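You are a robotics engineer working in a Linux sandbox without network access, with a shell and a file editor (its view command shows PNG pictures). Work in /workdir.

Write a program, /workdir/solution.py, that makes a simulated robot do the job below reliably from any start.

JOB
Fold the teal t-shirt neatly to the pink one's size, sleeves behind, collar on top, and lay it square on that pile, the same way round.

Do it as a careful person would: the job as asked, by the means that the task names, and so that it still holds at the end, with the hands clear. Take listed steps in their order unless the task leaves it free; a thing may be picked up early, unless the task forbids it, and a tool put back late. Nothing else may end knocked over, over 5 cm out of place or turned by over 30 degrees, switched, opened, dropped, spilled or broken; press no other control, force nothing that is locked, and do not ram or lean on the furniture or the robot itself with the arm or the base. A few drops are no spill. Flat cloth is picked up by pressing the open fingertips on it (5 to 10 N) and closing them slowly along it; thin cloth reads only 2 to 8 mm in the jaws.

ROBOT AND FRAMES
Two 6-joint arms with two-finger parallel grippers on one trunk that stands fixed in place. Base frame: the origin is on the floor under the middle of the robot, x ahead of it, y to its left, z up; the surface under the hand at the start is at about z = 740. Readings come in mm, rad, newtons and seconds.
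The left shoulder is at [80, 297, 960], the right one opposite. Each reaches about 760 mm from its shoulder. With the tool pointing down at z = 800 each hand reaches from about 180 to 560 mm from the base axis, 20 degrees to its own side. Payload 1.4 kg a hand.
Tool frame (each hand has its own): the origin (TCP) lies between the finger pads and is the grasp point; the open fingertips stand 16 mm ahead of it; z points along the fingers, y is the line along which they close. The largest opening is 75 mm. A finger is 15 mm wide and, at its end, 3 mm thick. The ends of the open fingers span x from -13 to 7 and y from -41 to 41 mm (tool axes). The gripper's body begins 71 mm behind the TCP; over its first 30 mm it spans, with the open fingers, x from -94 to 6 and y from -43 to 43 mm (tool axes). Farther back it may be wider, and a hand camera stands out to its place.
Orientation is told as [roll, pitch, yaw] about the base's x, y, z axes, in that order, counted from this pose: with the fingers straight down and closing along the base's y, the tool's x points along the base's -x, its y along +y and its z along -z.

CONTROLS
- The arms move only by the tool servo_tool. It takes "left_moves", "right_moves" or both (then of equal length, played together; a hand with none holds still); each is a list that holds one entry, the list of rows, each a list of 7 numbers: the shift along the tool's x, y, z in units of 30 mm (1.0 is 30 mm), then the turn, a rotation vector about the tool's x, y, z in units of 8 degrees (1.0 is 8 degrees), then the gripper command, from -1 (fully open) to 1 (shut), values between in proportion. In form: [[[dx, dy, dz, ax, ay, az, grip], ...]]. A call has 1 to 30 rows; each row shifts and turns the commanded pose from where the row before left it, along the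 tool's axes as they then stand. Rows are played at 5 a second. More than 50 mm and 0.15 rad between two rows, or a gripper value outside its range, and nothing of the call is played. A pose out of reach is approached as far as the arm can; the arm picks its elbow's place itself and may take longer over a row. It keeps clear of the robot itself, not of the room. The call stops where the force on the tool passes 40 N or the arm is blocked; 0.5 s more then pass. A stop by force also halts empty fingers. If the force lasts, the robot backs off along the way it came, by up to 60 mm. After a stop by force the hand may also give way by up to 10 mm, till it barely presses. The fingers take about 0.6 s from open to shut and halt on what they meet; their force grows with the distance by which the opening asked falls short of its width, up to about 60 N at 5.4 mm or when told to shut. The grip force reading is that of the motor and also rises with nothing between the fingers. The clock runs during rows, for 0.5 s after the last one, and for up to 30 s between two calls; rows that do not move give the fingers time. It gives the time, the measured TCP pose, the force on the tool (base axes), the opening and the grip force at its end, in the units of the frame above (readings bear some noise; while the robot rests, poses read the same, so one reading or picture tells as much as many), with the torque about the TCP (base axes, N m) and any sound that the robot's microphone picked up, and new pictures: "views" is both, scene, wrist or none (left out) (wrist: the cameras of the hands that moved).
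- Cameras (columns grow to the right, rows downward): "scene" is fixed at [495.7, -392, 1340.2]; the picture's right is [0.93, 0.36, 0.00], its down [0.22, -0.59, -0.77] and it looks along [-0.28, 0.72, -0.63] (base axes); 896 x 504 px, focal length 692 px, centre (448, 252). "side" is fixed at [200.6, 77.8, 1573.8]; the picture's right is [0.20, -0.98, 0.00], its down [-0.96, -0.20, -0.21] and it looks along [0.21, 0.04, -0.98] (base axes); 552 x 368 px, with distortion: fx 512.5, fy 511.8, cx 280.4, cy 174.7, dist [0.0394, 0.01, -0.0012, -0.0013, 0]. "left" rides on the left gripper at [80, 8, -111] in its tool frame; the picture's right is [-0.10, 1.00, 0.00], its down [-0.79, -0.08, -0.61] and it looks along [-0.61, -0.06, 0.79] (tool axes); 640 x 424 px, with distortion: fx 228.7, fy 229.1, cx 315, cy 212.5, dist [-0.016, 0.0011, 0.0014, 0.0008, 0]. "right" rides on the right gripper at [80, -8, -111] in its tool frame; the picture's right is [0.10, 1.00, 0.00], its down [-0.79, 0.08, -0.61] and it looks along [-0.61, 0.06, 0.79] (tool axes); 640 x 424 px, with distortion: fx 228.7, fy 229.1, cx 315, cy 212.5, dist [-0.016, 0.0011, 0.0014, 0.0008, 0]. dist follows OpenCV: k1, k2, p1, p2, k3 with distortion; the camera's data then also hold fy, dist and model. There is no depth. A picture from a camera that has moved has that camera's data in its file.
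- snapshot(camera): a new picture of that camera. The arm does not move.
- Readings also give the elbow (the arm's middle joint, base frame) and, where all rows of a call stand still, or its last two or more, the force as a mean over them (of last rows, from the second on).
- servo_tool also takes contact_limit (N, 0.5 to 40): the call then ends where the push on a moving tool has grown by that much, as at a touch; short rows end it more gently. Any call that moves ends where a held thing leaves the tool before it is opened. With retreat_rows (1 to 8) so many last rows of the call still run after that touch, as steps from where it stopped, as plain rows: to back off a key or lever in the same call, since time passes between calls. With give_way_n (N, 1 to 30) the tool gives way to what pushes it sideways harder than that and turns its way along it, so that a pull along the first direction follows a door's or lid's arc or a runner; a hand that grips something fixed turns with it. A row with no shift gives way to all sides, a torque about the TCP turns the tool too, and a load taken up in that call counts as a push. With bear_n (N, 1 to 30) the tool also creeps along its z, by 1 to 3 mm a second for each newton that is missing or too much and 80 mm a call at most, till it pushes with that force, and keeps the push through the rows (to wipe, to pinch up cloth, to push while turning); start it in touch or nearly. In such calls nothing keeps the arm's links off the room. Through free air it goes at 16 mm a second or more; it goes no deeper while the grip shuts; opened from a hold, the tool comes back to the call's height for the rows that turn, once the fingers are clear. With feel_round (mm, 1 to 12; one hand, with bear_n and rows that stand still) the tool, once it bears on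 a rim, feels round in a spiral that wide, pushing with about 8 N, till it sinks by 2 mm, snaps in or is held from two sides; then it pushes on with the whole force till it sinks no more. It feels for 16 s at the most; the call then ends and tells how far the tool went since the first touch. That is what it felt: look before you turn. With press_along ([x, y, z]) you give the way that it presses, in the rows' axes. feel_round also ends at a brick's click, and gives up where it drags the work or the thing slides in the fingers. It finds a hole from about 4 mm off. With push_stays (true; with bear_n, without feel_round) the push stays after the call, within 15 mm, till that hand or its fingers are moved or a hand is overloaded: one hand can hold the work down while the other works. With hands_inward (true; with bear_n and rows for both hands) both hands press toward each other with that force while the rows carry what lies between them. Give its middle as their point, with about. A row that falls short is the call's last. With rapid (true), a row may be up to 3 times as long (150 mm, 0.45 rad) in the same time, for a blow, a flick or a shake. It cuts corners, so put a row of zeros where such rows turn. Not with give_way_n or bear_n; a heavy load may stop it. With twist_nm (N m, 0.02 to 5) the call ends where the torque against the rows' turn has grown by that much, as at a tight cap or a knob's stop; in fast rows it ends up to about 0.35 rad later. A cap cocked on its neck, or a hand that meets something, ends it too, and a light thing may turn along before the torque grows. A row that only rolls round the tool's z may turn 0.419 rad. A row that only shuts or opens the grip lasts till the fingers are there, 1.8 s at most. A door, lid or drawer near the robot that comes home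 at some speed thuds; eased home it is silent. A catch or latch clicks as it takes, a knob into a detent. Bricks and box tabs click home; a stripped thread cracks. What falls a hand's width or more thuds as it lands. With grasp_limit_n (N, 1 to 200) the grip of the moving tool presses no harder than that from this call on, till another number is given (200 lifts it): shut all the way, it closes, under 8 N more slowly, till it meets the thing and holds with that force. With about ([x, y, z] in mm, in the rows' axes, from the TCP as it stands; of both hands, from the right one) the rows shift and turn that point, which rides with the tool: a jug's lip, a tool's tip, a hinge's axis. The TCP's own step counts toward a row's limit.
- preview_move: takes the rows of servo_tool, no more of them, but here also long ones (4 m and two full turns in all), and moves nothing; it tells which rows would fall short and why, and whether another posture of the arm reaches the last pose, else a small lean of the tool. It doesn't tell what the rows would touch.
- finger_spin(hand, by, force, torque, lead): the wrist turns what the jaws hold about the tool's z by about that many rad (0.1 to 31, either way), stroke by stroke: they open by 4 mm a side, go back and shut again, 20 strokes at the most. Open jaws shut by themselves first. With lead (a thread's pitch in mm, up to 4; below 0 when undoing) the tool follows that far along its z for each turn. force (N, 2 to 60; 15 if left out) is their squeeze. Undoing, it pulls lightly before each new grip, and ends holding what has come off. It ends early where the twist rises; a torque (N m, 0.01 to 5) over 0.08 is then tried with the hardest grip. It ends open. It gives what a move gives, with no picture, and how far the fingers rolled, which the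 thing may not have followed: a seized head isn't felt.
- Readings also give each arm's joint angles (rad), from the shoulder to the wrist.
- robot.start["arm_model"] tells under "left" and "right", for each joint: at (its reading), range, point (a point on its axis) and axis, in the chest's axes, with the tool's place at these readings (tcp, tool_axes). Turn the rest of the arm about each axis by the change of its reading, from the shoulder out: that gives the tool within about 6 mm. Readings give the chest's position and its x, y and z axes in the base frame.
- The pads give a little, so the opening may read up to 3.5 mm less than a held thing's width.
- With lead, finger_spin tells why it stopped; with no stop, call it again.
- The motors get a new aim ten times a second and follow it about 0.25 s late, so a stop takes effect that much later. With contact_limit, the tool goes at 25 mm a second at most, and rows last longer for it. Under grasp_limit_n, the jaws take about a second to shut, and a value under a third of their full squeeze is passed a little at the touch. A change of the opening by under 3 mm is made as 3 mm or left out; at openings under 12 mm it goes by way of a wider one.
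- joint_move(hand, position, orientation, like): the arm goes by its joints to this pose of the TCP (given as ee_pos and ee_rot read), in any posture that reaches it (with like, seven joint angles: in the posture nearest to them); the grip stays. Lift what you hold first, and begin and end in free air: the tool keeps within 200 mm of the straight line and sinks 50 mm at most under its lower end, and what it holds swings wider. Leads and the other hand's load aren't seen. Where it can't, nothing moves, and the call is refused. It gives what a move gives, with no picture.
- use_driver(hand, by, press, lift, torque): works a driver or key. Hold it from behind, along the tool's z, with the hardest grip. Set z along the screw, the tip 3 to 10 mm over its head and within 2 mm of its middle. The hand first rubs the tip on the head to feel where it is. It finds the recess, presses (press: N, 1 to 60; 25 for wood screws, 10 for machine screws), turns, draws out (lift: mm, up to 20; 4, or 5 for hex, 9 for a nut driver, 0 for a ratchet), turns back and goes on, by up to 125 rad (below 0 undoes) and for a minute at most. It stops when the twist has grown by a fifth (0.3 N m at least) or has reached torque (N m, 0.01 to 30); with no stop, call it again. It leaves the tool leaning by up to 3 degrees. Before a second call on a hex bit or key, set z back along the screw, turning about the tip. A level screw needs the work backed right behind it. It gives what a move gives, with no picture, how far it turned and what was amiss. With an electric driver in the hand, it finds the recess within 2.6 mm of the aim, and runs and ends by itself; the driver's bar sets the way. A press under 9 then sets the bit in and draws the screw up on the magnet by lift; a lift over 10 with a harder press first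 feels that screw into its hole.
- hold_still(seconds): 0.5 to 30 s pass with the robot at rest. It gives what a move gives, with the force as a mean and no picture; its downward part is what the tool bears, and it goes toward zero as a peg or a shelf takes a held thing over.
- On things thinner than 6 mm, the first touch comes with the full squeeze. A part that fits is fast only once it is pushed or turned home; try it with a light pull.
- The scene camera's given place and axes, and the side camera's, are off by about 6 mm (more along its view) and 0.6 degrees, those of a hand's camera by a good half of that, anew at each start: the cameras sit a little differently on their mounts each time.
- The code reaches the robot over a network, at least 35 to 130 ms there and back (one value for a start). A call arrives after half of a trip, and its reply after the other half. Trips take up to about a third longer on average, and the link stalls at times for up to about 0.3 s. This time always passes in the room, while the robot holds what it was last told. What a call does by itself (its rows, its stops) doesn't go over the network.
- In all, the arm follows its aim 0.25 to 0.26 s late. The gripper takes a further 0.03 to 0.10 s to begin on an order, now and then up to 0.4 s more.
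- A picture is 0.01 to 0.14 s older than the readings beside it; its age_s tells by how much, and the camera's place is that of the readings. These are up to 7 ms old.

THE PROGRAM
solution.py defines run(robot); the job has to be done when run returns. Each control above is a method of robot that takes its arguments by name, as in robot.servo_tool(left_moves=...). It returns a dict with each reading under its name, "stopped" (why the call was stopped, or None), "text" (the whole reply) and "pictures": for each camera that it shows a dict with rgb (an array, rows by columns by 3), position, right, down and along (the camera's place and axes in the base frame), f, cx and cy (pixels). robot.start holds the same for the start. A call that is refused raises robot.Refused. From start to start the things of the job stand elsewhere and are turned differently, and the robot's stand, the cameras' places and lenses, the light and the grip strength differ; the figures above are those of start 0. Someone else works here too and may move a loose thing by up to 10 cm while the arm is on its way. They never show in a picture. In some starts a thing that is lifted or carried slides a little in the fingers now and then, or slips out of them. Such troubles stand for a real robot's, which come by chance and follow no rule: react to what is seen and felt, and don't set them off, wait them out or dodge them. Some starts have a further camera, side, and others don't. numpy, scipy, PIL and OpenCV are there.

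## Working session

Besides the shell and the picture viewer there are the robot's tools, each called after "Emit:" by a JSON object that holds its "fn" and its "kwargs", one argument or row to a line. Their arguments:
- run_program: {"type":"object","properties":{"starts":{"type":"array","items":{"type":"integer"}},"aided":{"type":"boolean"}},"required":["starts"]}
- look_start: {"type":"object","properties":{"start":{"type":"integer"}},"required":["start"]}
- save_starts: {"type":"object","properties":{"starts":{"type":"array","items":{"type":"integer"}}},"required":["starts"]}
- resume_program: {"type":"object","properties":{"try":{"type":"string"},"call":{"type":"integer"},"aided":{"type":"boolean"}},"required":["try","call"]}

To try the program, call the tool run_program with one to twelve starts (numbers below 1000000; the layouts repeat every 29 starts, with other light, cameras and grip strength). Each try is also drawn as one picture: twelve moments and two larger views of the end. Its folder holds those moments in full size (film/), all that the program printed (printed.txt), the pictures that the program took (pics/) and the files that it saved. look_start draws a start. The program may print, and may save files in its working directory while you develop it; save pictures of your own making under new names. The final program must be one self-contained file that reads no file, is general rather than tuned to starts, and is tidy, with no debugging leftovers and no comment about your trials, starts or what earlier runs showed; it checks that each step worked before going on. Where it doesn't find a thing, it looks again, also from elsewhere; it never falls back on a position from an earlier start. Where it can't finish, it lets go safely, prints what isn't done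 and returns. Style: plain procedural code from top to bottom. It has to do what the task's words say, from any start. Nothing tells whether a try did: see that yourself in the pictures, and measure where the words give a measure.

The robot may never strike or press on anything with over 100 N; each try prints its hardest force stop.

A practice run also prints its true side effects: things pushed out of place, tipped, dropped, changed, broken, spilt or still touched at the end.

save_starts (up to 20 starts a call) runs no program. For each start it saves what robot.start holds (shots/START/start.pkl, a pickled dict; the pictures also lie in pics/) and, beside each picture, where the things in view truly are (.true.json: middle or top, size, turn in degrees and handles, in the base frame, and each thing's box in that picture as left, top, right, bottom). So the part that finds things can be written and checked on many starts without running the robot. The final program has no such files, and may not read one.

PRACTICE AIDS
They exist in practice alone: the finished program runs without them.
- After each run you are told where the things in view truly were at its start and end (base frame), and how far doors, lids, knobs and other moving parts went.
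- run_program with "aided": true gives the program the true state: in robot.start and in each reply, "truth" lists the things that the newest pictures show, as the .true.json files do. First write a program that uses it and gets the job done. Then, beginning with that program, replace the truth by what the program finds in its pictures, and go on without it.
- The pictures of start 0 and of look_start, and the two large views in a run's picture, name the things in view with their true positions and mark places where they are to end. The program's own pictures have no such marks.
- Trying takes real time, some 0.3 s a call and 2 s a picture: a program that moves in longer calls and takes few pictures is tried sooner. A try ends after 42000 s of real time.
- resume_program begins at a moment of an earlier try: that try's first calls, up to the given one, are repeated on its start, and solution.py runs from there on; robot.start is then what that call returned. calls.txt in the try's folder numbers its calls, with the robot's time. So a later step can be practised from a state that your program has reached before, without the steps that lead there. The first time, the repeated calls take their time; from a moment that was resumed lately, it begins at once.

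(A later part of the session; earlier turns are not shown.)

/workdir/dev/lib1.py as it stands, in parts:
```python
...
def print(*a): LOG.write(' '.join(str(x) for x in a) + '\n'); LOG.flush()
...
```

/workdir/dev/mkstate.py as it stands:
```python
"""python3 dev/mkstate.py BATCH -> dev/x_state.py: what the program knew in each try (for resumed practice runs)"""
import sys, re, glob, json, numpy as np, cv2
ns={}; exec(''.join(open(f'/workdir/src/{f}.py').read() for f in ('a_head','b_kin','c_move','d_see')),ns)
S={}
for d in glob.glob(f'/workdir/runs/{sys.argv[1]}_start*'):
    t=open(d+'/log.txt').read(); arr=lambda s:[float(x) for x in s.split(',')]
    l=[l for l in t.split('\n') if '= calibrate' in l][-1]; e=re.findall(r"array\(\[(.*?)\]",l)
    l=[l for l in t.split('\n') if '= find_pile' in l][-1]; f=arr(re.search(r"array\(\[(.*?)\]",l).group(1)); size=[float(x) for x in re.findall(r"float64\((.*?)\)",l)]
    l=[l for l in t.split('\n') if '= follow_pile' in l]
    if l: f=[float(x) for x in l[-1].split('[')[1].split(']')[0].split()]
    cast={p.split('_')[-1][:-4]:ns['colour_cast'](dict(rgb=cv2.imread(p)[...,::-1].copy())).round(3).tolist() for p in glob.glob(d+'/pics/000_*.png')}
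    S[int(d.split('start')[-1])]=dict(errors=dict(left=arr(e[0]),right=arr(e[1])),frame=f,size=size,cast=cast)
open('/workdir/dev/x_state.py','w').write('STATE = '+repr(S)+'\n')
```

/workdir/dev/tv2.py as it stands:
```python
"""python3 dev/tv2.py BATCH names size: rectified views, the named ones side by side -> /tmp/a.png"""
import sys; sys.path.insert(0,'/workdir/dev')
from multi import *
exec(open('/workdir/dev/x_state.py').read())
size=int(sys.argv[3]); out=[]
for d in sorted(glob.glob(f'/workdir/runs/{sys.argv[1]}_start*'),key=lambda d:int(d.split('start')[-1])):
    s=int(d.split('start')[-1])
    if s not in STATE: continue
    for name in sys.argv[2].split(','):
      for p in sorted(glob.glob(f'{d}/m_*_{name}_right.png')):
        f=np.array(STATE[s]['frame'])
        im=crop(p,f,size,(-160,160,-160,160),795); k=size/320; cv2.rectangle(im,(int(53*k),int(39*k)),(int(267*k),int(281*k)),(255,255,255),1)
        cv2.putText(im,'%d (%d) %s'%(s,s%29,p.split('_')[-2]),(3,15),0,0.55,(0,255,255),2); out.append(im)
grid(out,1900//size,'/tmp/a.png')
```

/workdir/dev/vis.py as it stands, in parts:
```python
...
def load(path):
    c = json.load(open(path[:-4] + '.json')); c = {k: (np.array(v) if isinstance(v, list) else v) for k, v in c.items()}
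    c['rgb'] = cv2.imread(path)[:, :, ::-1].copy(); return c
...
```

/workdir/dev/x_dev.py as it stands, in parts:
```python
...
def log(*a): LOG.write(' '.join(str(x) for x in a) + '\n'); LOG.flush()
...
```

Emit:
{"fn": "run_program", "kwargs": {
  "starts": [145,146,148,149,152,155,158,161,165,166,170,173]
}}

```text
start 145: the program ran to its end; ended at 179 s after 101 calls; force stops 0; side effects: none; picture: runs/034_start145/film.png
truly, at the start (base frame, mm): teal t-shirt middle [489.0, 122.0, 742.0], its own corners (two of the hem, then the upper outer ends) [[226.0, 299.0, 742.0], [233.0, -66.0, 743.0], [622.0, -149.0, 743.0], [610.0, 399.0, 743.0]], the middle of its top edge [713.0, 127.0, 742.0], 100% lying open; folded pink t-shirt middle [334.0, -323.0, 771.0], turned -90.0 degrees; folded grey t-shirt middle [332.0, -320.0, 750.0], turned -93.0 degrees
truly, at the end (base frame, mm): teal t-shirt middle [334.0, -318.0, 793.0], its own corners (two of the hem, then the upper outer ends) [[439.0, -287.0, 783.0], [459.0, -363.0, 780.0], [362.0, -270.0, 782.0], [357.0, -329.0, 787.0]], the middle of its top edge [448.0, -312.0, 786.0], 29% lying open; folded pink t-shirt middle [334.0, -322.0, 771.0], turned -90.0 degrees; folded grey t-shirt middle [332.0, -320.0, 750.0], turned -93.0 degrees
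truly, parts that move: white card box inner wall turns from 90 (shut) to 0 (open) degrees: 0 at the start, 0 to 0 on the way, 0 at the end; white card box wall top turns from 90 (shut) to 0 (open) degrees: 0 at the start, 0 to 0 on the way, 0 at the end; white card box front wall turns from 90 (shut) to 0 (open) degrees: -0 at the start, -0 to -0 on the way, -0 at the end; white card box left front ear turns from 90 (shut) to 0 (open) degrees: 0 at the start, 0 to 0 on the way, 0 at the end; white card box left side turns from 90 (shut) to 0 (open) degrees: 0 at the start, 0 to 0 on the way, 0 at the end; white card box back wall turns from 90 (shut) to 0 (open) degrees: -0 at the start, -0 to -0 on the way, -0 at the end; white card box left back ear turns from 90 (shut) to 0 (open) degrees: 0 at the start, 0 to 0 on the way, 0 at the end; white card box right front ear turns from 90 (shut) to 0 (open) degrees: 0 at the start, 0 to 0 on the way, 0 at the end
Its far, left, near and right edges lie 19, 9, -9 and -6 mm beyond those of the pink shirt; its collar is 2 mm off the middle.
Its far, left, near and right edges lie 19, 13, -9 and -5 mm beyond those of the pink shirt; its collar is 2 mm off the middle.
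Done: the teal t-shirt lies folded on the pile.

start 146: the program ran to its end; ended at 176 s after 101 calls; force stops 0; side effects: none; picture: runs/034_start146/film.png
truly, at the start (base frame, mm): teal t-shirt middle [432.0, 127.0, 742.0], its own corners (two of the hem, then the upper outer ends) [[169.0, 304.0, 742.0], [176.0, -61.0, 743.0], [564.0, -145.0, 743.0], [553.0, 404.0, 743.0]], the middle of its top edge [656.0, 132.0, 742.0], 100% lying open; folded pink t-shirt middle [324.0, -346.0, 771.0], turned -90.0 degrees; folded grey t-shirt middle [321.0, -343.0, 750.0], turned -92.0 degrees
truly, at the end (base frame, mm): teal t-shirt middle [320.0, -334.0, 795.0], its own corners (two of the hem, then the upper outer ends) [[431.0, -273.0, 783.0], [432.0, -372.0, 783.0], [337.0, -298.0, 782.0], [356.0, -328.0, 787.0]], the middle of its top edge [436.0, -334.0, 786.0], 28% lying open; folded pink t-shirt middle [324.0, -346.0, 771.0], turned -90.0 degrees; folded grey t-shirt middle [321.0, -343.0, 750.0], turned -92.0 degrees
truly, parts that move: white card box inner wall turns from 90 (shut) to 0 (open) degrees: 0 at the start, 0 to 0 on the way, 0 at the end; white card box wall top turns from 90 (shut) to 0 (open) degrees: 0 at the start, 0 to 0 on the way, 0 at the end; white card box front wall turns from 90 (shut) to 0 (open) degrees: -0 at the start, -0 to -0 on the way, -0 at the end; white card box left front ear turns from 90 (shut) to 0 (open) degrees: 0 at the start, 0 to 0 on the way, 0 at the end; white card box left side turns from 90 (shut) to 0 (open) degrees: 0 at the start, 0 to 0 on the way, 0 at the end; white card box back wall turns from 90 (shut) to 0 (open) degrees: -0 at the start, -0 to -0 on the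 way, -0 at the end; white card box left back ear turns from 90 (shut) to 0 (open) degrees: 0 at the start, 0 to 0 on the way, 0 at the end; white card box right front ear turns from 90 (shut) to 0 (open) degrees: 0 at the start, 0 to 0 on the way, 0 at the end
Its far, left, near and right edges lie 12, 1, 9 and -5 mm beyond those of the pink shirt; its collar is 0 mm off the middle.
Its far, left, near and right edges lie 10, 6, 8 and -3 mm beyond those of the pink shirt; its collar is 5 mm off the middle.
Done: the teal t-shirt lies folded on the pile.

start 148: the program ran to its end; ended at 182 s after 101 calls; force stops 0; side effects: none; picture: runs/034_start148/film.png
truly, at the start (base frame, mm): teal t-shirt middle [451.0, 185.0, 742.0], its own corners (two of the hem, then the upper outer ends) [[183.0, 354.0, 742.0], [201.0, -10.0, 743.0], [592.0, -82.0, 742.0], [564.0, 466.0, 743.0]], the middle of its top edge [675.0, 197.0, 742.0], 100% lying open; folded pink t-shirt middle [388.0, -301.0, 771.0], turned -100.0 degrees; folded grey t-shirt middle [386.0, -303.0, 750.0], turned -102.0 degrees
truly, at the end (base frame, mm): teal t-shirt middle [375.0, -291.0, 793.0], its own corners (two of the hem, then the upper outer ends) [[497.0, -268.0, 783.0], [469.0, -330.0, 783.0], [382.0, -249.0, 782.0], [402.0, -287.0, 785.0]], the middle of its top edge [489.0, -305.0, 790.0], 30% lying open; folded pink t-shirt middle [388.0, -301.0, 771.0], turned -100.0 degrees; folded grey t-shirt middle [386.0, -303.0, 750.0], turned -102.0 degrees; white card box inner wall middle [313.0, -438.0, 741.0], turned to 0.0 degrees (shut 90.0, open 0.0)
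truly, parts that move: white card box inner wall turns from 90 (shut) to 0 (open) degrees: 0 at the start, 0 to 0 on the way, 0 at the end; white card box wall top turns from 90 (shut) to 0 (open) degrees: 0 at the start, 0 to 0 on the way, 0 at the end; white card box right front ear turns from 90 (shut) to 0 (open) degrees: 0 at the start, 0 to 0 on the way, 0 at the end; white card box front wall turns from 90 (shut) to 0 (open) degrees: -0 at the start, -0 to -0 on the way, -0 at the end; white card box left front ear turns from 90 (shut) to 0 (open) degrees: 0 at the start, 0 to 0 on the way, 0 at the end; white card box left side turns from 90 (shut) to 0 (open) degrees: 0 at the start, 0 to 0 on the way, 0 at the end; white card box back wall turns from 90 (shut) to 0 (open) degrees: -0 at the start, -0 to -0 on the way, -0 at the end; white card box left back ear turns from 90 (shut) to 0 (open) degrees: 0 at the start, 0 to 0 on the way, 0 at the end
Its far, left, near and right edges lie 4, 3, 1 and 9 mm beyond those of the pink shirt; its collar is -13 mm off the middle.
Its far, left, near and right edges lie 2, 6, 3 and 10 mm beyond those of the pink shirt; its collar is -7 mm off the middle.
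Done: the teal t-shirt lies folded on the pile.

start 149: the program ran to its end; ended at 193 s after 101 calls; force stops 0; side effects: none; picture: runs/034_start149/film.png
truly, at the start (base frame, mm): teal t-shirt middle [441.0, 136.0, 742.0], its own corners (two of the hem, then the upper outer ends) [[180.0, 316.0, 742.0], [183.0, -49.0, 743.0], [571.0, -137.0, 742.0], [565.0, 412.0, 742.0]], the middle of its top edge [665.0, 138.0, 742.0], 100% lying open; folded pink t-shirt middle [391.0, -301.0, 771.0], turned -97.0 degrees; folded grey t-shirt middle [389.0, -304.0, 750.0], turned -100.0 degrees
truly, at the end (base frame, mm): teal t-shirt middle [378.0, -294.0, 793.0], its own corners (two of the hem, then the upper outer ends) [[501.0, -256.0, 783.0], [483.0, -327.0, 783.0], [391.0, -247.0, 782.0], [406.0, -303.0, 786.0]], the middle of its top edge [493.0, -309.0, 792.0], 29% lying open; folded pink t-shirt middle [391.0, -301.0, 771.0], turned -97.0 degrees; folded grey t-shirt middle [389.0, -304.0, 750.0], turned -100.0 degrees
truly, parts that move: white card box inner wall turns from 90 (shut) to 0 (open) degrees: 0 at the start, 0 to 0 on the way, 0 at the end; white card box wall top turns from 90 (shut) to 0 (open) degrees: 0 at the start, 0 to 0 on the way, 0 at the end; white card box right front ear turns from 90 (shut) to 0 (open) degrees: 0 at the start, 0 to 0 on the way, 0 at the end; white card box front wall turns from 90 (shut) to 0 (open) degrees: -0 at the start, -0 to -0 on the way, -0 at the end; white card box left front ear turns from 90 (shut) to 0 (open) degrees: 0 at the start, 0 to 0 on the way, 0 at the end; white card box left side turns from 90 (shut) to 0 (open) degrees: 0 at the start, 0 to 0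 on the way, 0 at the end; white card box back wall turns from 90 (shut) to 0 (open) degrees: -0 at the start, -0 to -0 on the way, -0 at the end; white card box left back ear turns from 90 (shut) to 0 (open) degrees: 0 at the start, 0 to 0 on the way, 0 at the end
Its far, left, near and right edges lie 3, 2, 0 and -4 mm beyond those of the pink shirt; its collar is -9 mm off the middle.
Its far, left, near and right edges lie 2, 9, 1 and -1 mm beyond those of the pink shirt; its collar is -9 mm off the middle.
Done: the teal t-shirt lies folded on the pile.

start 152: the program ran to its end; ended at 181 s after 101 calls; force stops 0; side effects: none; picture: runs/034_start152/film.png
truly, at the start (base frame, mm): teal t-shirt middle [434.0, 131.0, 742.0], its own corners (two of the hem, then the upper outer ends) [[169.0, 305.0, 742.0], [181.0, -60.0, 743.0], [570.0, -139.0, 742.0], [552.0, 410.0, 743.0]], the middle of its top edge [658.0, 138.0, 742.0], 100% lying open; folded pink t-shirt middle [391.0, -349.0, 771.0], turned -89.0 degrees; folded grey t-shirt middle [388.0, -346.0, 750.0], turned -92.0 degrees
truly, at the end (base frame, mm): teal t-shirt middle [391.0, -371.0, 793.0], its own corners (two of the hem, then the upper outer ends) [[501.0, -300.0, 783.0], [496.0, -363.0, 783.0], [378.0, -314.0, 782.0], [436.0, -355.0, 785.0]], the middle of its top edge [510.0, -382.0, 795.0], 28% lying open; folded pink t-shirt middle [391.0, -349.0, 771.0], turned -89.0 degrees; folded grey t-shirt middle [388.0, -346.0, 750.0], turned -92.0 degrees
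truly, parts that move: white card box inner wall turns from 90 (shut) to 0 (open) degrees: 0 at the start, 0 to 0 on the way, 0 at the end; white card box wall top turns from 90 (shut) to 0 (open) degrees: 0 at the start, 0 to 0 on the way, 0 at the end; white card box front wall turns from 90 (shut) to 0 (open) degrees: -0 at the start, -0 to -0 on the way, -0 at the end; white card box left front ear turns from 90 (shut) to 0 (open) degrees: 0 at the start, 0 to 0 on the way, 0 at the end; white card box left side turns from 90 (shut) to 0 (open) degrees: 0 at the start, 0 to 0 on the way, 0 at the end; white card box left back ear turns from 90 (shut) to 0 (open) degrees: 0 at the start, 0 to 0 on the way, 0 at the end; white card box back wall turns from 90 (shut) to 0 (open) degrees: -0 at the start, -0 to -0 on the way, -0 at the end; white card box lid turns from 90 (shut) to 0 (open) degrees: 0 at the start, 0 to 0 on the way, 0 at the end
Its far, left, near and right edges lie 9, 6, -1 and -9 mm beyond those of the pink shirt; its collar is -13 mm off the middle.
Its far, left, near and right edges lie 9, 13, -1 and -9 mm beyond those of the pink shirt; its collar is -9 mm off the middle.
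Done: the teal t-shirt lies folded on the pile.

start 155: the program ran to its end; ended at 186 s after 101 calls; force stops 0; side effects: none; picture: runs/034_start155/film.png
truly, at the start (base frame, mm): teal t-shirt middle [439.0, 130.0, 742.0], its own corners (two of the hem, then the upper outer ends) [[185.0, 320.0, 742.0], [174.0, -44.0, 743.0], [557.0, -149.0, 743.0], [574.0, 400.0, 743.0]], the middle of its top edge [663.0, 123.0, 742.0], 100% lying open; folded pink t-shirt middle [405.0, -330.0, 771.0], turned -82.0 degrees; folded grey t-shirt middle [406.0, -321.0, 750.0], turned -84.0 degrees
truly, at the end (base frame, mm): teal t-shirt middle [397.0, -324.0, 793.0], its own corners (two of the hem, then the upper outer ends) [[505.0, -240.0, 783.0], [513.0, -324.0, 783.0], [402.0, -268.0, 782.0], [438.0, -312.0, 786.0]], the middle of its top edge [512.0, -321.0, 797.0], 29% lying open; folded pink t-shirt middle [405.0, -330.0, 771.0], turned -82.0 degrees; folded grey t-shirt middle [406.0, -321.0, 750.0], turned -84.0 degrees
truly, parts that move: white card box inner wall turns from 90 (shut) to 0 (open) degrees: 0 at the start, 0 to 0 on the way, 0 at the end; white card box wall top turns from 90 (shut) to 0 (open) degrees: 0 at the start, 0 to 0 on the way, 0 at the end; white card box front wall turns from 90 (shut) to 0 (open) degrees: -0 at the start, -0 to -0 on the way, -0 at the end; white card box left front ear turns from 90 (shut) to 0 (open) degrees: 0 at the start, 0 to 0 on the way, 0 at the end; white card box left side turns from 90 (shut) to 0 (open) degrees: 0 at the start, 0 to 0 on the way, 0 at the end; white card box left back ear turns from 90 (shut) to 0 (open) degrees: 0 at the start, 0 to 0 on the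 way, 0 at the end; white card box back wall turns from 90 (shut) to 0 (open) degrees: -0 at the start, -0 to -0 on the way, -0 at the end; white card box right front ear turns from 90 (shut) to 0 (open) degrees: 0 at the start, 0 to 0 on the way, 0 at the end
Its far, left, near and right edges lie 4, 2, 5 and -7 mm beyond those of the pink shirt; its collar is -11 mm off the middle.
Its far, left, near and right edges lie 4, 5, 4 and -6 mm beyond those of the pink shirt; its collar is -9 mm off the middle.
Done: the teal t-shirt lies folded on the pile.

start 158: the program ran to its end; ended at 184 s after 101 calls; force stops 0; side effects: none; picture: runs/034_start158/film.png
truly, at the start (base frame, mm): teal t-shirt middle [473.0, 185.0, 742.0], its own corners (two of the hem, then the upper outer ends) [[210.0, 363.0, 742.0], [217.0, -2.0, 743.0], [605.0, -87.0, 743.0], [595.0, 461.0, 743.0]], the middle of its top edge [697.0, 189.0, 742.0], 100% lying open; folded pink t-shirt middle [500.0, -288.0, 771.0], turned -84.0 degrees; folded grey t-shirt middle [500.0, -281.0, 750.0], turned -86.0 degrees
truly, at the end (base frame, mm): teal t-shirt middle [486.0, -280.0, 793.0], its own corners (two of the hem, then the upper outer ends) [[584.0, -224.0, 783.0], [582.0, -287.0, 783.0], [506.0, -223.0, 782.0], [532.0, -294.0, 789.0]], the middle of its top edge [607.0, -263.0, 786.0], 29% lying open; folded pink t-shirt middle [500.0, -288.0, 771.0], turned -84.0 degrees; folded grey t-shirt middle [500.0, -281.0, 750.0], turned -86.0 degrees; white card box inner wall middle [363.0, -438.0, 741.0], turned to 0.0 degrees (shut 90.0, open 0.0)
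truly, parts that move: white card box inner wall turns from 90 (shut) to 0 (open) degrees: 0 at the start, 0 to 0 on the way, 0 at the end; white card box right front ear turns from 90 (shut) to 0 (open) degrees: 0 at the start, 0 to 0 on the way, 0 at the end; white card box wall top turns from 90 (shut) to 0 (open) degrees: 0 at the start, 0 to 0 on the way, 0 at the end; white card box front wall turns from 90 (shut) to 0 (open) degrees: -0 at the start, -0 to -0 on the way, -0 at the end; white card box right side turns from 90 (shut) to 0 (open) degrees: 0 at the start, 0 to 0 on the way, 0 at the end; white card box left front ear turns from 90 (shut) to 0 (open) degrees: 0 at the start, 0 to 0 on the way, 0 at the end; white card box right back ear turns from 90 (shut) to 0 (open) degrees: 0 at the start, 0 to 0 on the way, 0 at the end; white card box left side turns from 90 (shut) to 0 (open) degrees: 0 at the start, 0 to 0 on the way, 0 at the end
Its far, left, near and right edges lie 6, 0, 10 and -1 mm beyond those of the pink shirt; its collar is -12 mm off the middle.
Its far, left, near and right edges lie 7, 1, 8 and 0 mm beyond those of the pink shirt; its collar is -12 mm off the middle.
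Done: the teal t-shirt lies folded on the pile.

start 161: the program ran to its end; ended at 177 s after 101 calls; force stops 0; side effects: none; picture: runs/034_start161/film.png
truly, at the start (base frame, mm): teal t-shirt middle [480.0, 117.0, 742.0], its own corners (two of the hem, then the upper outer ends) [[220.0, 299.0, 742.0], [221.0, -66.0, 743.0], [607.0, -157.0, 743.0], [606.0, 391.0, 743.0]], the middle of its top edge [704.0, 117.0, 742.0], 100% lying open; folded pink t-shirt middle [312.0, -311.0, 771.0], turned -90.0 degrees; folded grey t-shirt middle [309.0, -309.0, 750.0], turned -93.0 degrees
truly, at the end (base frame, mm): teal t-shirt middle [305.0, -307.0, 793.0], its own corners (two of the hem, then the upper outer ends) [[421.0, -246.0, 783.0], [428.0, -347.0, 783.0], [334.0, -270.0, 783.0], [343.0, -301.0, 790.0]], the middle of its top edge [418.0, -305.0, 789.0], 29% lying open; folded pink t-shirt middle [312.0, -311.0, 771.0], turned -90.0 degrees; folded grey t-shirt middle [309.0, -309.0, 750.0], turned -93.0 degrees
truly, parts that move: white card box inner wall turns from 90 (shut) to 0 (open) degrees: 0 at the start, 0 to 0 on the way, 0 at the end; white card box wall top turns from 90 (shut) to 0 (open) degrees: 0 at the start, 0 to 0 on the way, 0 at the end; white card box right front ear turns from 90 (shut) to 0 (open) degrees: 0 at the start, 0 to 0 on the way, 0 at the end; white card box front wall turns from 90 (shut) to 0 (open) degrees: -0 at the start, -0 to -0 on the way, -0 at the end; white card box left front ear turns from 90 (shut) to 0 (open) degrees: 0 at the start, 0 to 0 on the way, 0 at the end; white card box right side turns from 90 (shut) to 0 (open) degrees: 0 at the start, 0 to 0 on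 the way, 0 at the end; white card box left side turns from 90 (shut) to 0 (open) degrees: 0 at the start, 0 to 0 on the way, 0 at the end; white card box right back ear turns from 90 (shut) to 0 (open) degrees: 0 at the start, 0 to 0 on the way, 0 at the end
Its far, left, near and right edges lie 8, 11, 0 and 1 mm beyond those of the pink shirt; its collar is -6 mm off the middle.
Its far, left, near and right edges lie 10, 16, 0 and 1 mm beyond those of the pink shirt; its collar is -8 mm off the middle.
Done: the teal t-shirt lies folded on the pile.

start 165: the program ran to its end; ended at 183 s after 101 calls; force stops 0; side effects: none; picture: runs/034_start165/film.png
truly, at the start (base frame, mm): teal t-shirt middle [487.0, 140.0, 742.0], its own corners (two of the hem, then the upper outer ends) [[233.0, 330.0, 742.0], [222.0, -35.0, 743.0], [606.0, -139.0, 743.0], [622.0, 410.0, 743.0]], the middle of its top edge [711.0, 133.0, 742.0], 100% lying open; folded pink t-shirt middle [441.0, -340.0, 771.0], turned -86.0 degrees; folded grey t-shirt middle [440.0, -334.0, 750.0], turned -89.0 degrees
truly, at the end (base frame, mm): teal t-shirt middle [434.0, -335.0, 793.0], its own corners (two of the hem, then the upper outer ends) [[535.0, -292.0, 783.0], [560.0, -359.0, 783.0], [461.0, -284.0, 782.0], [468.0, -335.0, 787.0]], the middle of its top edge [548.0, -321.0, 788.0], 29% lying open; folded pink t-shirt middle [441.0, -340.0, 771.0], turned -86.0 degrees; folded grey t-shirt middle [440.0, -334.0, 750.0], turned -89.0 degrees
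truly, parts that move: white card box inner wall turns from 90 (shut) to 0 (open) degrees: 0 at the start, 0 to 0 on the way, 0 at the end; white card box wall top turns from 90 (shut) to 0 (open) degrees: 0 at the start, 0 to 0 on the way, 0 at the end; white card box front wall turns from 90 (shut) to 0 (open) degrees: -0 at the start, -0 to -0 on the way, -0 at the end; white card box left front ear turns from 90 (shut) to 0 (open) degrees: 0 at the start, 0 to 0 on the way, 0 at the end; white card box left side turns from 90 (shut) to 0 (open) degrees: 0 at the start, 0 to 0 on the way, 0 at the end; white card box back wall turns from 90 (shut) to 0 (open) degrees: -0 at the start, -0 to -0 on the way, -0 at the end; white card box left back ear turns from 90 (shut) to 0 (open) degrees: 0 at the start, 0 to 0 on the way, 0 at the end; white card box right front ear turns from 90 (shut) to 0 (open) degrees: 0 at the start, 0 to 0 on the way, 0 at the end
Its far, left, near and right edges lie 14, 2, 3 and -1 mm beyond those of the pink shirt; its collar is -5 mm off the middle.
Its far, left, near and right edges lie 12, 4, 6 and 0 mm beyond those of the pink shirt; its collar is -10 mm off the middle.
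Done: the teal t-shirt lies folded on the pile.

start 166: the program ran to its end; ended at 177 s after 101 calls; force stops 0; side effects: none; picture: runs/034_start166/film.png
truly, at the start (base frame, mm): teal t-shirt middle [447.0, 95.0, 742.0], its own corners (two of the hem, then the upper outer ends) [[187.0, 277.0, 742.0], [187.0, -87.0, 743.0], [574.0, -180.0, 743.0], [574.0, 369.0, 743.0]], the middle of its top edge [671.0, 95.0, 742.0], 100% lying open; folded pink t-shirt middle [396.0, -340.0, 771.0], turned -78.0 degrees; folded grey t-shirt middle [396.0, -330.0, 750.0], turned -80.0 degrees
truly, at the end (base frame, mm): teal t-shirt middle [389.0, -337.0, 793.0], its own corners (two of the hem, then the upper outer ends) [[486.0, -253.0, 783.0], [519.0, -352.0, 782.0], [401.0, -293.0, 782.0], [428.0, -342.0, 787.0]], the middle of its top edge [499.0, -312.0, 789.0], 29% lying open; folded pink t-shirt middle [396.0, -340.0, 771.0], turned -78.0 degrees; folded grey t-shirt middle [396.0, -330.0, 750.0], turned -80.0 degrees
truly, parts that move: white card box inner wall turns from 90 (shut) to 0 (open) degrees: 0 at the start, 0 to 0 on the way, 0 at the end; white card box wall top turns from 90 (shut) to 0 (open) degrees: 0 at the start, 0 to 0 on the way, 0 at the end; white card box front wall turns from 90 (shut) to 0 (open) degrees: -0 at the start, -0 to -0 on the way, -0 at the end; white card box left front ear turns from 90 (shut) to 0 (open) degrees: 0 at the start, 0 to 0 on the way, 0 at the end; white card box left side turns from 90 (shut) to 0 (open) degrees: 0 at the start, 0 to 0 on the way, 0 at the end; white card box left back ear turns from 90 (shut) to 0 (open) degrees: 0 at the start, 0 to 0 on the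 way, 0 at the end; white card box right front ear turns from 90 (shut) to 0 (open) degrees: 0 at the start, 0 to 0 on the way, 0 at the end; white card box back wall turns from 90 (shut) to 0 (open) degrees: -0 at the start, -0 to -0 on the way, -0 at the end
Its far, left, near and right edges lie 12, 3, -3 and 0 mm beyond those of the pink shirt; its collar is -1 mm off the middle.
Its far, left, near and right edges lie 10, 3, -2 and 0 mm beyond those of the pink shirt; its collar is 0 mm off the middle.
Done: the teal t-shirt lies folded on the pile.

start 170: the program ran to its end; ended at 178 s after 101 calls; force stops 0; side effects: none; picture: runs/034_start170/film.png
truly, at the start (base frame, mm): teal t-shirt middle [524.0, 132.0, 742.0], its own corners (two of the hem, then the upper outer ends) [[276.0, 331.0, 742.0], [253.0, -33.0, 743.0], [633.0, -150.0, 743.0], [668.0, 398.0, 743.0]], the middle of its top edge [748.0, 118.0, 742.0], 100% lying open; folded pink t-shirt middle [442.0, -330.0, 771.0], turned -97.0 degrees; folded grey t-shirt middle [440.0, -333.0, 750.0], turned -100.0 degrees
truly, at the end (base frame, mm): teal t-shirt middle [426.0, -324.0, 793.0], its own corners (two of the hem, then the upper outer ends) [[552.0, -272.0, 783.0], [532.0, -341.0, 783.0], [453.0, -266.0, 782.0], [458.0, -344.0, 802.0]], the middle of its top edge [542.0, -341.0, 791.0], 28% lying open; folded pink t-shirt middle [442.0, -330.0, 771.0], turned -97.0 degrees; folded grey t-shirt middle [440.0, -333.0, 750.0], turned -100.0 degrees
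truly, parts that move: white card box inner wall turns from 90 (shut) to 0 (open) degrees: 0 at the start, 0 to 0 on the way, 0 at the end; white card box wall top turns from 90 (shut) to 0 (open) degrees: 0 at the start, 0 to 0 on the way, 0 at the end; white card box front wall turns from 90 (shut) to 0 (open) degrees: -0 at the start, -0 to -0 on the way, -0 at the end; white card box left front ear turns from 90 (shut) to 0 (open) degrees: 0 at the start, 0 to 0 on the way, 0 at the end; white card box left side turns from 90 (shut) to 0 (open) degrees: 0 at the start, 0 to 0 on the way, 0 at the end; white card box left back ear turns from 90 (shut) to 0 (open) degrees: 0 at the start, 0 to 0 on the way, 0 at the end; white card box right front ear turns from 90 (shut) to 0 (open) degrees: 0 at the start, 0 to 0 on the way, 0 at the end; white card box back wall turns from 90 (shut) to 0 (open) degrees: -0 at the start, -0 to -0 on the way, -0 at the end
Its far, left, near and right edges lie 4, 2, 6 and -12 mm beyond those of the pink shirt; its collar is -11 mm off the middle.
Its far, left, near and right edges lie 2, 4, 7 and -11 mm beyond those of the pink shirt; its collar is -5 mm off the middle.
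Done: the teal t-shirt lies folded on the pile.

start 173: the program ran to its end; ended at 181 s after 101 calls; force stops 0; side effects: none; picture: runs/034_start173/film.png
truly, at the start (base frame, mm): teal t-shirt middle [492.0, 179.0, 742.0], its own corners (two of the hem, then the upper outer ends) [[234.0, 363.0, 742.0], [231.0, -1.0, 743.0], [616.0, -97.0, 743.0], [621.0, 452.0, 743.0]], the middle of its top edge [716.0, 177.0, 742.0], 100% lying open; folded pink t-shirt middle [460.0, -272.0, 771.0], turned -91.0 degrees; folded grey t-shirt middle [457.0, -270.0, 750.0], turned -93.0 degrees; white card box inner wall middle [363.0, -438.0, 741.0], turned to 0.0 degrees (shut 90.0, open 0.0)
truly, at the end (base frame, mm): teal t-shirt middle [444.0, -268.0, 793.0], its own corners (two of the hem, then the upper outer ends) [[561.0, -215.0, 783.0], [534.0, -281.0, 783.0], [435.0, -229.0, 782.0], [494.0, -263.0, 782.0]], the middle of its top edge [565.0, -274.0, 788.0], 29% lying open; folded pink t-shirt middle [460.0, -272.0, 771.0], turned -91.0 degrees; folded grey t-shirt middle [457.0, -270.0, 750.0], turned -93.0 degrees; white card box inner wall middle [363.0, -438.0, 741.0], turned to 0.0 degrees (shut 90.0, open 0.0)
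truly, parts that move: white card box inner wall turns from 90 (shut) to 0 (open) degrees: 0 at the start, 0 to 0 on the way, 0 at the end; white card box right front ear turns from 90 (shut) to 0 (open) degrees: 0 at the start, 0 to 0 on the way, 0 at the end; white card box wall top turns from 90 (shut) to 0 (open) degrees: 0 at the start, 0 to 0 on the way, 0 at the end; white card box front wall turns from 90 (shut) to 0 (open) degrees: -0 at the start, -0 to -0 on the way, -0 at the end; white card box right side turns from 90 (shut) to 0 (open) degrees: 0 at the start, 0 to 0 on the way, 0 at the end; white card box left front ear turns from 90 (shut) to 0 (open) degrees: 0 at the start, 0 to 0 on the way, 0 at the end; white card box left side turns from 90 (shut) to 0 (open) degrees: 0 at the start, 0 to 0 on the way, 0 at the end; white card box back wall turns from 90 (shut) to 0 (open) degrees: -0 at the start, -0 to -0 on the way, -0 at the end
Its far, left, near and right edges lie 0, 0, 19 and 9 mm beyond those of the pink shirt; its collar is -18 mm off the middle.
Its far, left, near and right edges lie -3, 5, 17 and 11 mm beyond those of the pink shirt; its collar is -15 mm off the middle.
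Done: the teal t-shirt lies folded on the pile.
```

```bash
cd /workdir; cp -r src dev/src_034; python3 /tmp/sp.py 034; grep -h -A0 'follow_pile\|find_pile' runs/034_start152/log.txt | cut -c1-200; python3 dev/mkstate.py 034 >/dev/null 2>&1; python3 dev/tv2.py 034 'i?,end' 316
```

```text
034 145 0 len 226 ang 1 3 pinch 197 held 195 slack 2 air [197, 196, 193] w 4.5 sw -84.0 mv  4.5 -1.9  0.8 0.87  [0.41, 0.77, 0.44, 0.38, 0.08, 0.2] [-12.   -7.8  -2.5]
034 146 1 len 228 ang 1 2 pinch 198 held 193 slack 5 air [195, 194, 191] w 4.9 sw -56.0 mv 1.5 7.7 0.  0.56  [0.88, 0.52, 0.41, 0.21, 0.01, 0.12] [  6.7 -11.4  -0.7]
034 148 3 len 226 ang -2 1 pinch 193 held 191 slack 2 air [188, 189, 189] w 4.3 sw -84.0 mv  0.7 -1.8 -2.  0.72  [0.52, 0.37, 0.31, 0.21, 0.49, 0.14] [1.9 8.9 6.1]
034 149 4 len 228 ang 3 5 pinch 204 held 196 slack 8 air [195, 196, 195] w 5.5 sw -84.0 mv  3.8 -4.9 -1.6 0.85  [0.1, 0.19, 0.13, 0.09, 0.35, 0.14] [-0.7 -4.7 -0.4]
034 152 7 len 221 ang 4 5 pinch 194 held 186 slack 8 air [186, 190, 191] w 4.0 sw -84.0 mv  9.5 -0.7 -1.  0.66  [0.32, 0.39, 0.3, 0.17, 0.49, 0.28] [-1.8 -9.6 -5.2]
034 155 10 len 219 ang 1 4 pinch 189 held 184 slack 5 air [185, 186, 185] w 5.2 sw -84.0 mv 12.6 -0.4 -3.4 0.59  [0.42, 0.31, 0.37, 0.31, 0.41, 0.25] [  6.  -15.8  -2.8]
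034 158 13 len 238 ang -1 1 pinch 199 held 193 slack 5 air [192, 195, 196] w 5.4 sw -84.0 mv -9.8  0.4  0.2 0.99  [0.68, 0.43, 0.29, 0.19, 0.43, 0.25] [10.7 -2.4  2. ]
034 161 16 len 226 ang 3 4 pinch 198 held 193 slack 5 air [194, 194, 195] w 4.3 sw -80.0 mv 2.1 0.2 0.6 0.87  [0.49, 0.44, 0.44, 0.39, 0.21, 0.38] [ 0.7 -2.   6. ]
034 165 20 len 231 ang 2 2 pinch 197 held 196 slack 2 air [193, 198, 201] w 5.3 sw -66.0 mv -6.5  5.1 -0.9 0.64  [0.75, 0.59, 0.5, 0.17, 0.21, 0.14] [-2.6 -1.4  0.3]
034 166 21 len 223 ang 3 3 pinch 191 held 188 slack 3 air [189, 188, 190] w 5.3 sw -76.0 mv -0.4 -7.3 -1.5 0.54  [0.39, 0.51, 0.39, 0.22, 0.07, 0.66] [-3.1 -2.5  4.6]
034 170 25 len 225 ang -1 2 pinch 196 held 190 slack 6 air [188, 192, 192] w 5.1 sw -84.0 mv  6.2 12.8  0.4 0.59  [0.44, 0.49, 0.31, 0.26, 0.4, 0.16] [  5.6 -13.2  -7.4]
034 173 28 len 228 ang 1 3 pinch 191 held 188 slack 3 air [185, 189, 188] w 6.0 sw -84.0 mv -5.6  1.3 -0.7 1.00  [0.78, 0.79, 0.51, 0.46, 0.67, 0.16] [19.6  9.3  7.7]
 33 find_pile                  t=54.2 r [ 315.1 -136.  1005.7] [ 8. -2. -3.] F [2. 1. 1.] w 22.0 0.0 
    measure find_pile/measure [ 379.7 -358.3    1.8] len 237 [196. 200. 204. 206. 206. 208. 210. 212. 212.]
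  = find_pile {'frame': array([ 379.7, -358.3,    1.8]), 'length': np.float64(236.70748150233703), 'width': np.float64(212.21078813668214)} 
--
    match lay_on_pile/follow_pile frame [ 388.9 -385.1    3.2] moved [  9.2 -26.8   1.4] lean [ 0.  0. -0.] met 0.87 200
    match lay_on_pile/follow_pile frame [ 388.9 -386.9    3.3] moved [ 6.9 41.4  1.5] lean [-0.  0.  0.] met 0.87 200
    match lay_on_pile/follow_pile frame [ 388.9 -383.     3.2] moved [ 11.4 -94.6   1.4] lean [ 0.   0.  -0.1] met 0.86 200
    match lay_on_pile/follow_pile frame [ 353.8 -377.8    8.1] moved [ 44.  -17.2   6.3] lean [ 0.  0. -0.] met 0.15 200
    match lay_on_pile/follow_pile frame [ 377.6 -375.3   11.9] moved [65.6 55.2 10.1] lean [-0.   0.   0.1] met 0.43 200
    match lay_on_pile/follow_pile frame [ 339.1 -374.1   10. ] moved [ 31.6 -83.5   8.2] lean [ 0.   0.  -0.1] met 0.14 200
    match lay_on_pile/follow_pile frame [ 389.1 -388.9    4.1] moved [-60.6 -32.8   2.3] lean [ 0. -0. -0.] met 0.87 200
    match lay_on_pile/follow_pile frame [ 391.7 -421.4    9.8] moved [-60.3   4.6   8. ] lean [-0. -0.  0.] met 0.61 200
    match lay_on_pile/follow_pile frame [ 389.1 -383.2    3.3] moved [-58.4 -97.1   1.5] lean [ 0.  -0.  -0.1] met 0.87 200
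  = follow_pile [ 389.1 -388.9    4.1] 
```

View /tmp/a.png

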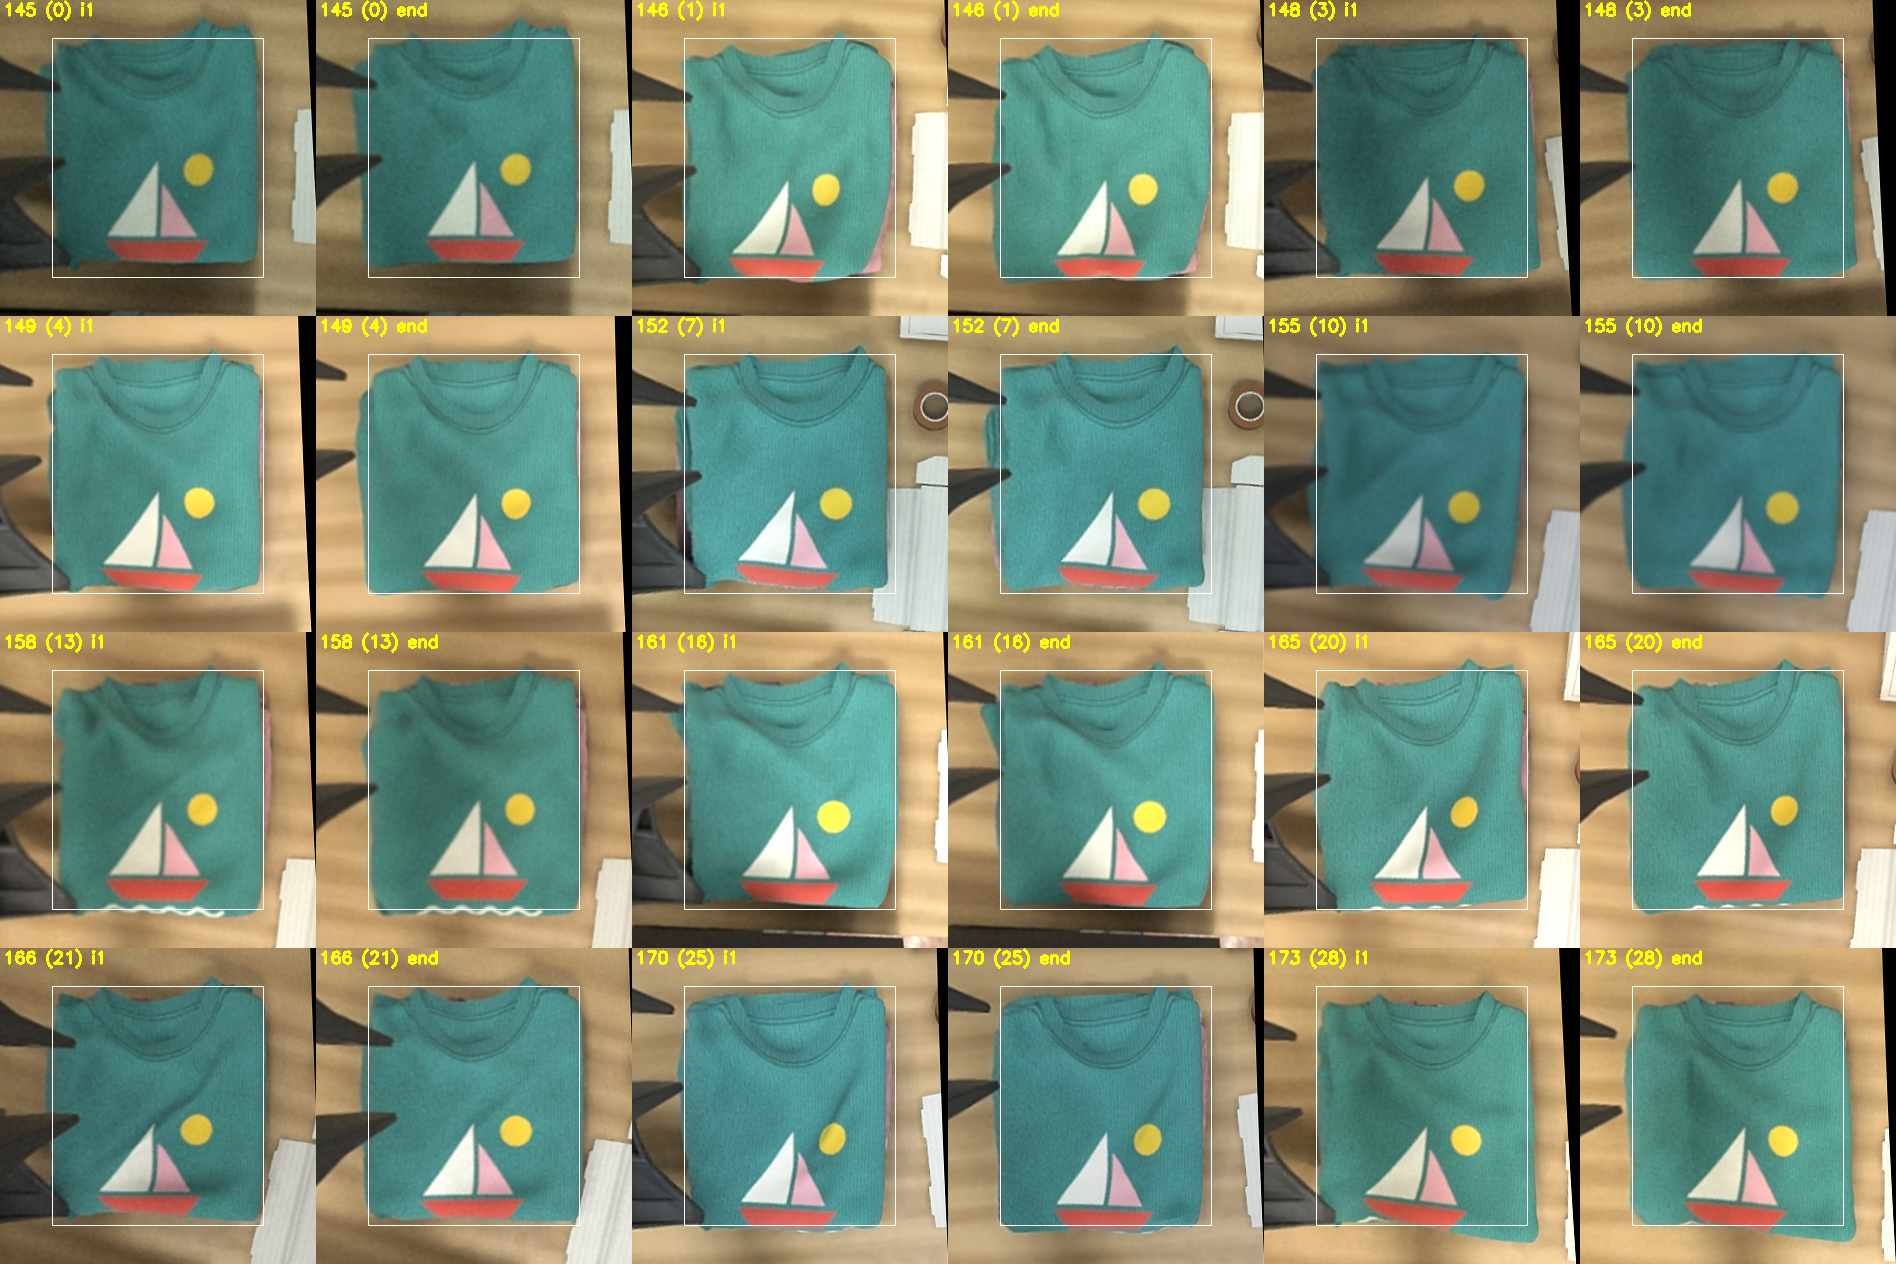

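```bash
cd /workdir; for d in runs/034_start*; do echo $d $(grep -h '= find_pile' $d/log.txt | sed 's/.*array(\(.*\)), .length.*float64(\(...\).*float64(\(...\).*/\1 \2 \3/') $(grep -m1 'match lay_on_pile/follow' $d/log.txt | cut -c40-140) ; done; ls runs/034_start152/ runs/034_start152/pics | head -90; cat runs/034_start152/calls.txt | sed -n 70,82p
```

```text
runs/034_start145 [ 338.3, -331. , 2.1] 236 212 [ 335.2 -343.8 0.8] moved [ -3.2 -12.8 -1.3] lean [ 0.1 0. -0.2] met 0.95 249
runs/034_start146 [ 323.4, -352.7, 2. ] 230 212 [ 327.1 -374.7 -2.2] moved [ 3.7 -22. -4.3] lean [ 0.1 0. -0.2] met 0.93 338
runs/034_start148 [ 380.3, -305.3, -8.7] 237 214 [ 386.8 -308.8 -7.8] moved [ 6.5 -3.5 0.9] lean [ 0.1 0. -0.1] met 0.94 171
runs/034_start149 [ 385.3, -304. , -5.3] 237 213 [ 388.5 -305.4 -5.5] moved [ 3.2 -1.4 -0.1] lean [ 0.1 0. -0.2] met 0.90 166
runs/034_start152 [ 379.7, -358.3, 1.8] 236 212 [ 388.9 -385.1 3.2] moved [ 9.2 -26.8 1.4] lean [ 0. 0. -0.] met 0.87 200
runs/034_start155 [ 404.6, -333.4, 10.1] 238 218 [ 409.3 -341.7 9.9] moved [ 4.7 -8.3 -0.2] lean [ 0.1 0. -0.2] met 0.96 152
runs/034_start158 [ 489.4, -287.3, 6.6] 234 213 [ 489.4 -287.3 6.6] moved [0. 0. 0.] lean [0. 0. 0.] met 0.00 0
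runs/034_start161 [ 306.6, -327. , 2.4] 236 212 [ 311.9 -342.2 2. ] moved [ 5.3 -15.2 -0.4] lean [ 0.1 0. -0.2] met 0.95 250
runs/034_start165 [ 443.3, -345.9, 5.3] 235 211 [ 454.3 -363.7 6.6] moved [ 11. -17.7 1.4] lean [ 0. 0. -0.1] met 0.93 115
runs/034_start166 [ 391.4, -345.6, 13.4] 237 214 [ 395.1 -357.5 12.8] moved [ 3.7 -11.9 -0.5] lean [ 0.1 0. -0.2] met 0.95 170
runs/034_start170 [ 442.7, -342.4, -6.2] 237 213 [ 447.6 -355.2 -4.2] moved [ 4.9 -12.8 1.9] lean [ 0. 0. -0.] met 0.81 64
runs/034_start173 [ 456.2, -265.8, 0.6] 233 210 [ 460.5 -273.4 0.8] moved [ 4.4 -7.7 0.2] lean [ 0.1 0. -0.2] met 0.78 229
runs/034_start152/:
calls.txt
film
film.png
log.txt
m_01_i1_right.pkl
m_01_i1_right.png
m_02_end_right.pkl
m_02_end_right.png
pics
printed.txt
solution.py
view_001_scene.pkl
view_003_left.pkl
view_004_right.pkl
view_007_left.pkl
view_009_left.pkl
view_011_left.pkl
view_013_left.pkl
view_015_left.pkl
view_017_left.pkl
view_020_right.pkl
view_022_right.pkl
view_024_right.pkl
view_026_right.pkl
view_028_right.pkl
view_030_scene.pkl
view_032_right.pkl
view_034_right.pkl
view_036_left.pkl
view_037_right.pkl
view_038_scene.pkl
view_040_scene.pkl
view_053_left.pkl
view_054_scene.pkl
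view_056_scene.pkl
view_065_right.pkl
view_066_scene.pkl
view_068_scene.pkl
view_075_left.pkl
view_083_right.pkl
view_085_right.pkl
view_095_right.pkl
view_097_right.pkl

runs/034_start152/pics:
000_left.json
000_left.png
000_right.json
000_right.png
000_scene.json
000_scene.png
000_side.json
000_side.png
001_scene.json
001_scene.png
003_left.json
003_left.png
004_right.json
004_right.png
008_left.json
008_left.png
010_left.json
010_left.png
013_left.json
013_left.png
015_left.json
015_left.png
018_left.json
018_left.png
020_left.json
020_left.png
024_right.json
024_right.png
026_right.json
026_right.png
029_right.json
029_right.png
031_right.json
031_right.png
034_right.json
034_right.png
037_scene.json
037_scene.png
039_right.json
039_right.png
041_right.json
041_right.png
044_left.json
044_left.png
70 116.5 s servo_tool
71 119.7 s servo_tool
72 120.7 s servo_tool
73 122.1 s servo_tool
74 126.8 s servo_tool
75 126.8 s snapshot
76 130.7 s servo_tool
77 134.7 s servo_tool
78 138.4 s servo_tool
79 139.8 s servo_tool
80 141.0 s servo_tool
81 142.6 s servo_tool
82 145.4 s servo_tool
```

```bash
cd /workdir; ls runs | wc -l; grep -h 'stirred' runs/*/log.txt | sed 's/.*\[//; s/\]//' | awk -F, '$3>60' | wc -l; grep 'stirred' runs/*/log.txt | awk -F'[][,]' '$4>60' | head -20; grep -l 'Starting this step' runs/*/printed.txt; python3 - <<'E'
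import glob,re,numpy as np
o=[]
for f in sorted(glob.glob('/workdir/runs/0[23]*_start*/log.txt')):
    t=open(f).read()
    a=re.search(r"= find_pile \{'frame': array\(\[(.*?)\]",t); ms=re.findall(r'match lay_on_pile/follow_pile frame \[(.*?)\].*met (\S+) (\d+)',t)
    if not a or not ms: continue
    a=np.array(a[1].split(','),float); b=max(ms,key=lambda m:float(m[1])); d=np.array(b[0].split(),float)-a
    o.append([*d,float(b[1]),int(b[2]),a[1]])
    if np.hypot(*d[:2])>22 and float(b[1])>0.5: print(f,d.round(1),b[1:])
o=np.array(o); g=o[o[:,3]>0.6]; print(len(o),len(g),g.mean(0).round(1),g.std(0).round(1),g.min(0),g.max(0))
E
```

```text
244
0
/workdir/runs/029_start38/log.txt [16.5 14.7 -3.6] ('0.80', '341')
/workdir/runs/034_start146/log.txt [  3.1 -23.   -4.7] ('0.94', '338')
/workdir/runs/034_start152/log.txt [  9.2 -26.8   1.4] ('0.87', '200')
70 65 [ 3.800e+00 -1.070e+01 -3.000e-01  9.000e-01  2.081e+02 -3.210e+02] [ 4.6  6.3  1.4  0.1 70.4 23.7] [  -6.5  -26.8   -4.7    0.7   64.  -358.8] [  16.5    14.7     2.4     0.98  341.   -265.8 ]
```

```bash
cd /workdir; python3 - <<'E'
import glob,cv2,numpy as np
ims=[]
for s in (145,146,148,152,158,165,170,173,161):
    d=f'runs/034_start{s}'; n=[l.split()[0] for l in open(d+'/calls.txt') if 'snapshot' in l]
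    fs=sorted(glob.glob(d+'/pics/*_left.png'))
    import json,pickle
    v=sorted(glob.glob(d+'/view_*_left.pkl'))[-1]; p=pickle.load(open(v,'rb'))['position']
    best=min(fs,key=lambda f:np.linalg.norm(np.array(json.load(open(f[:-3]+'json')).get('position',[0,0,0]))-p))
    im=cv2.imread(best); cv2.putText(im,str(s),(5,25),0,0.9,(0,255,255),2); ims.append(im)
cv2.imwrite('/tmp/a.png',np.vstack([np.hstack(ims[i:i+3]) for i in (0,3,6)]))
E
```

```text
(no output)
```

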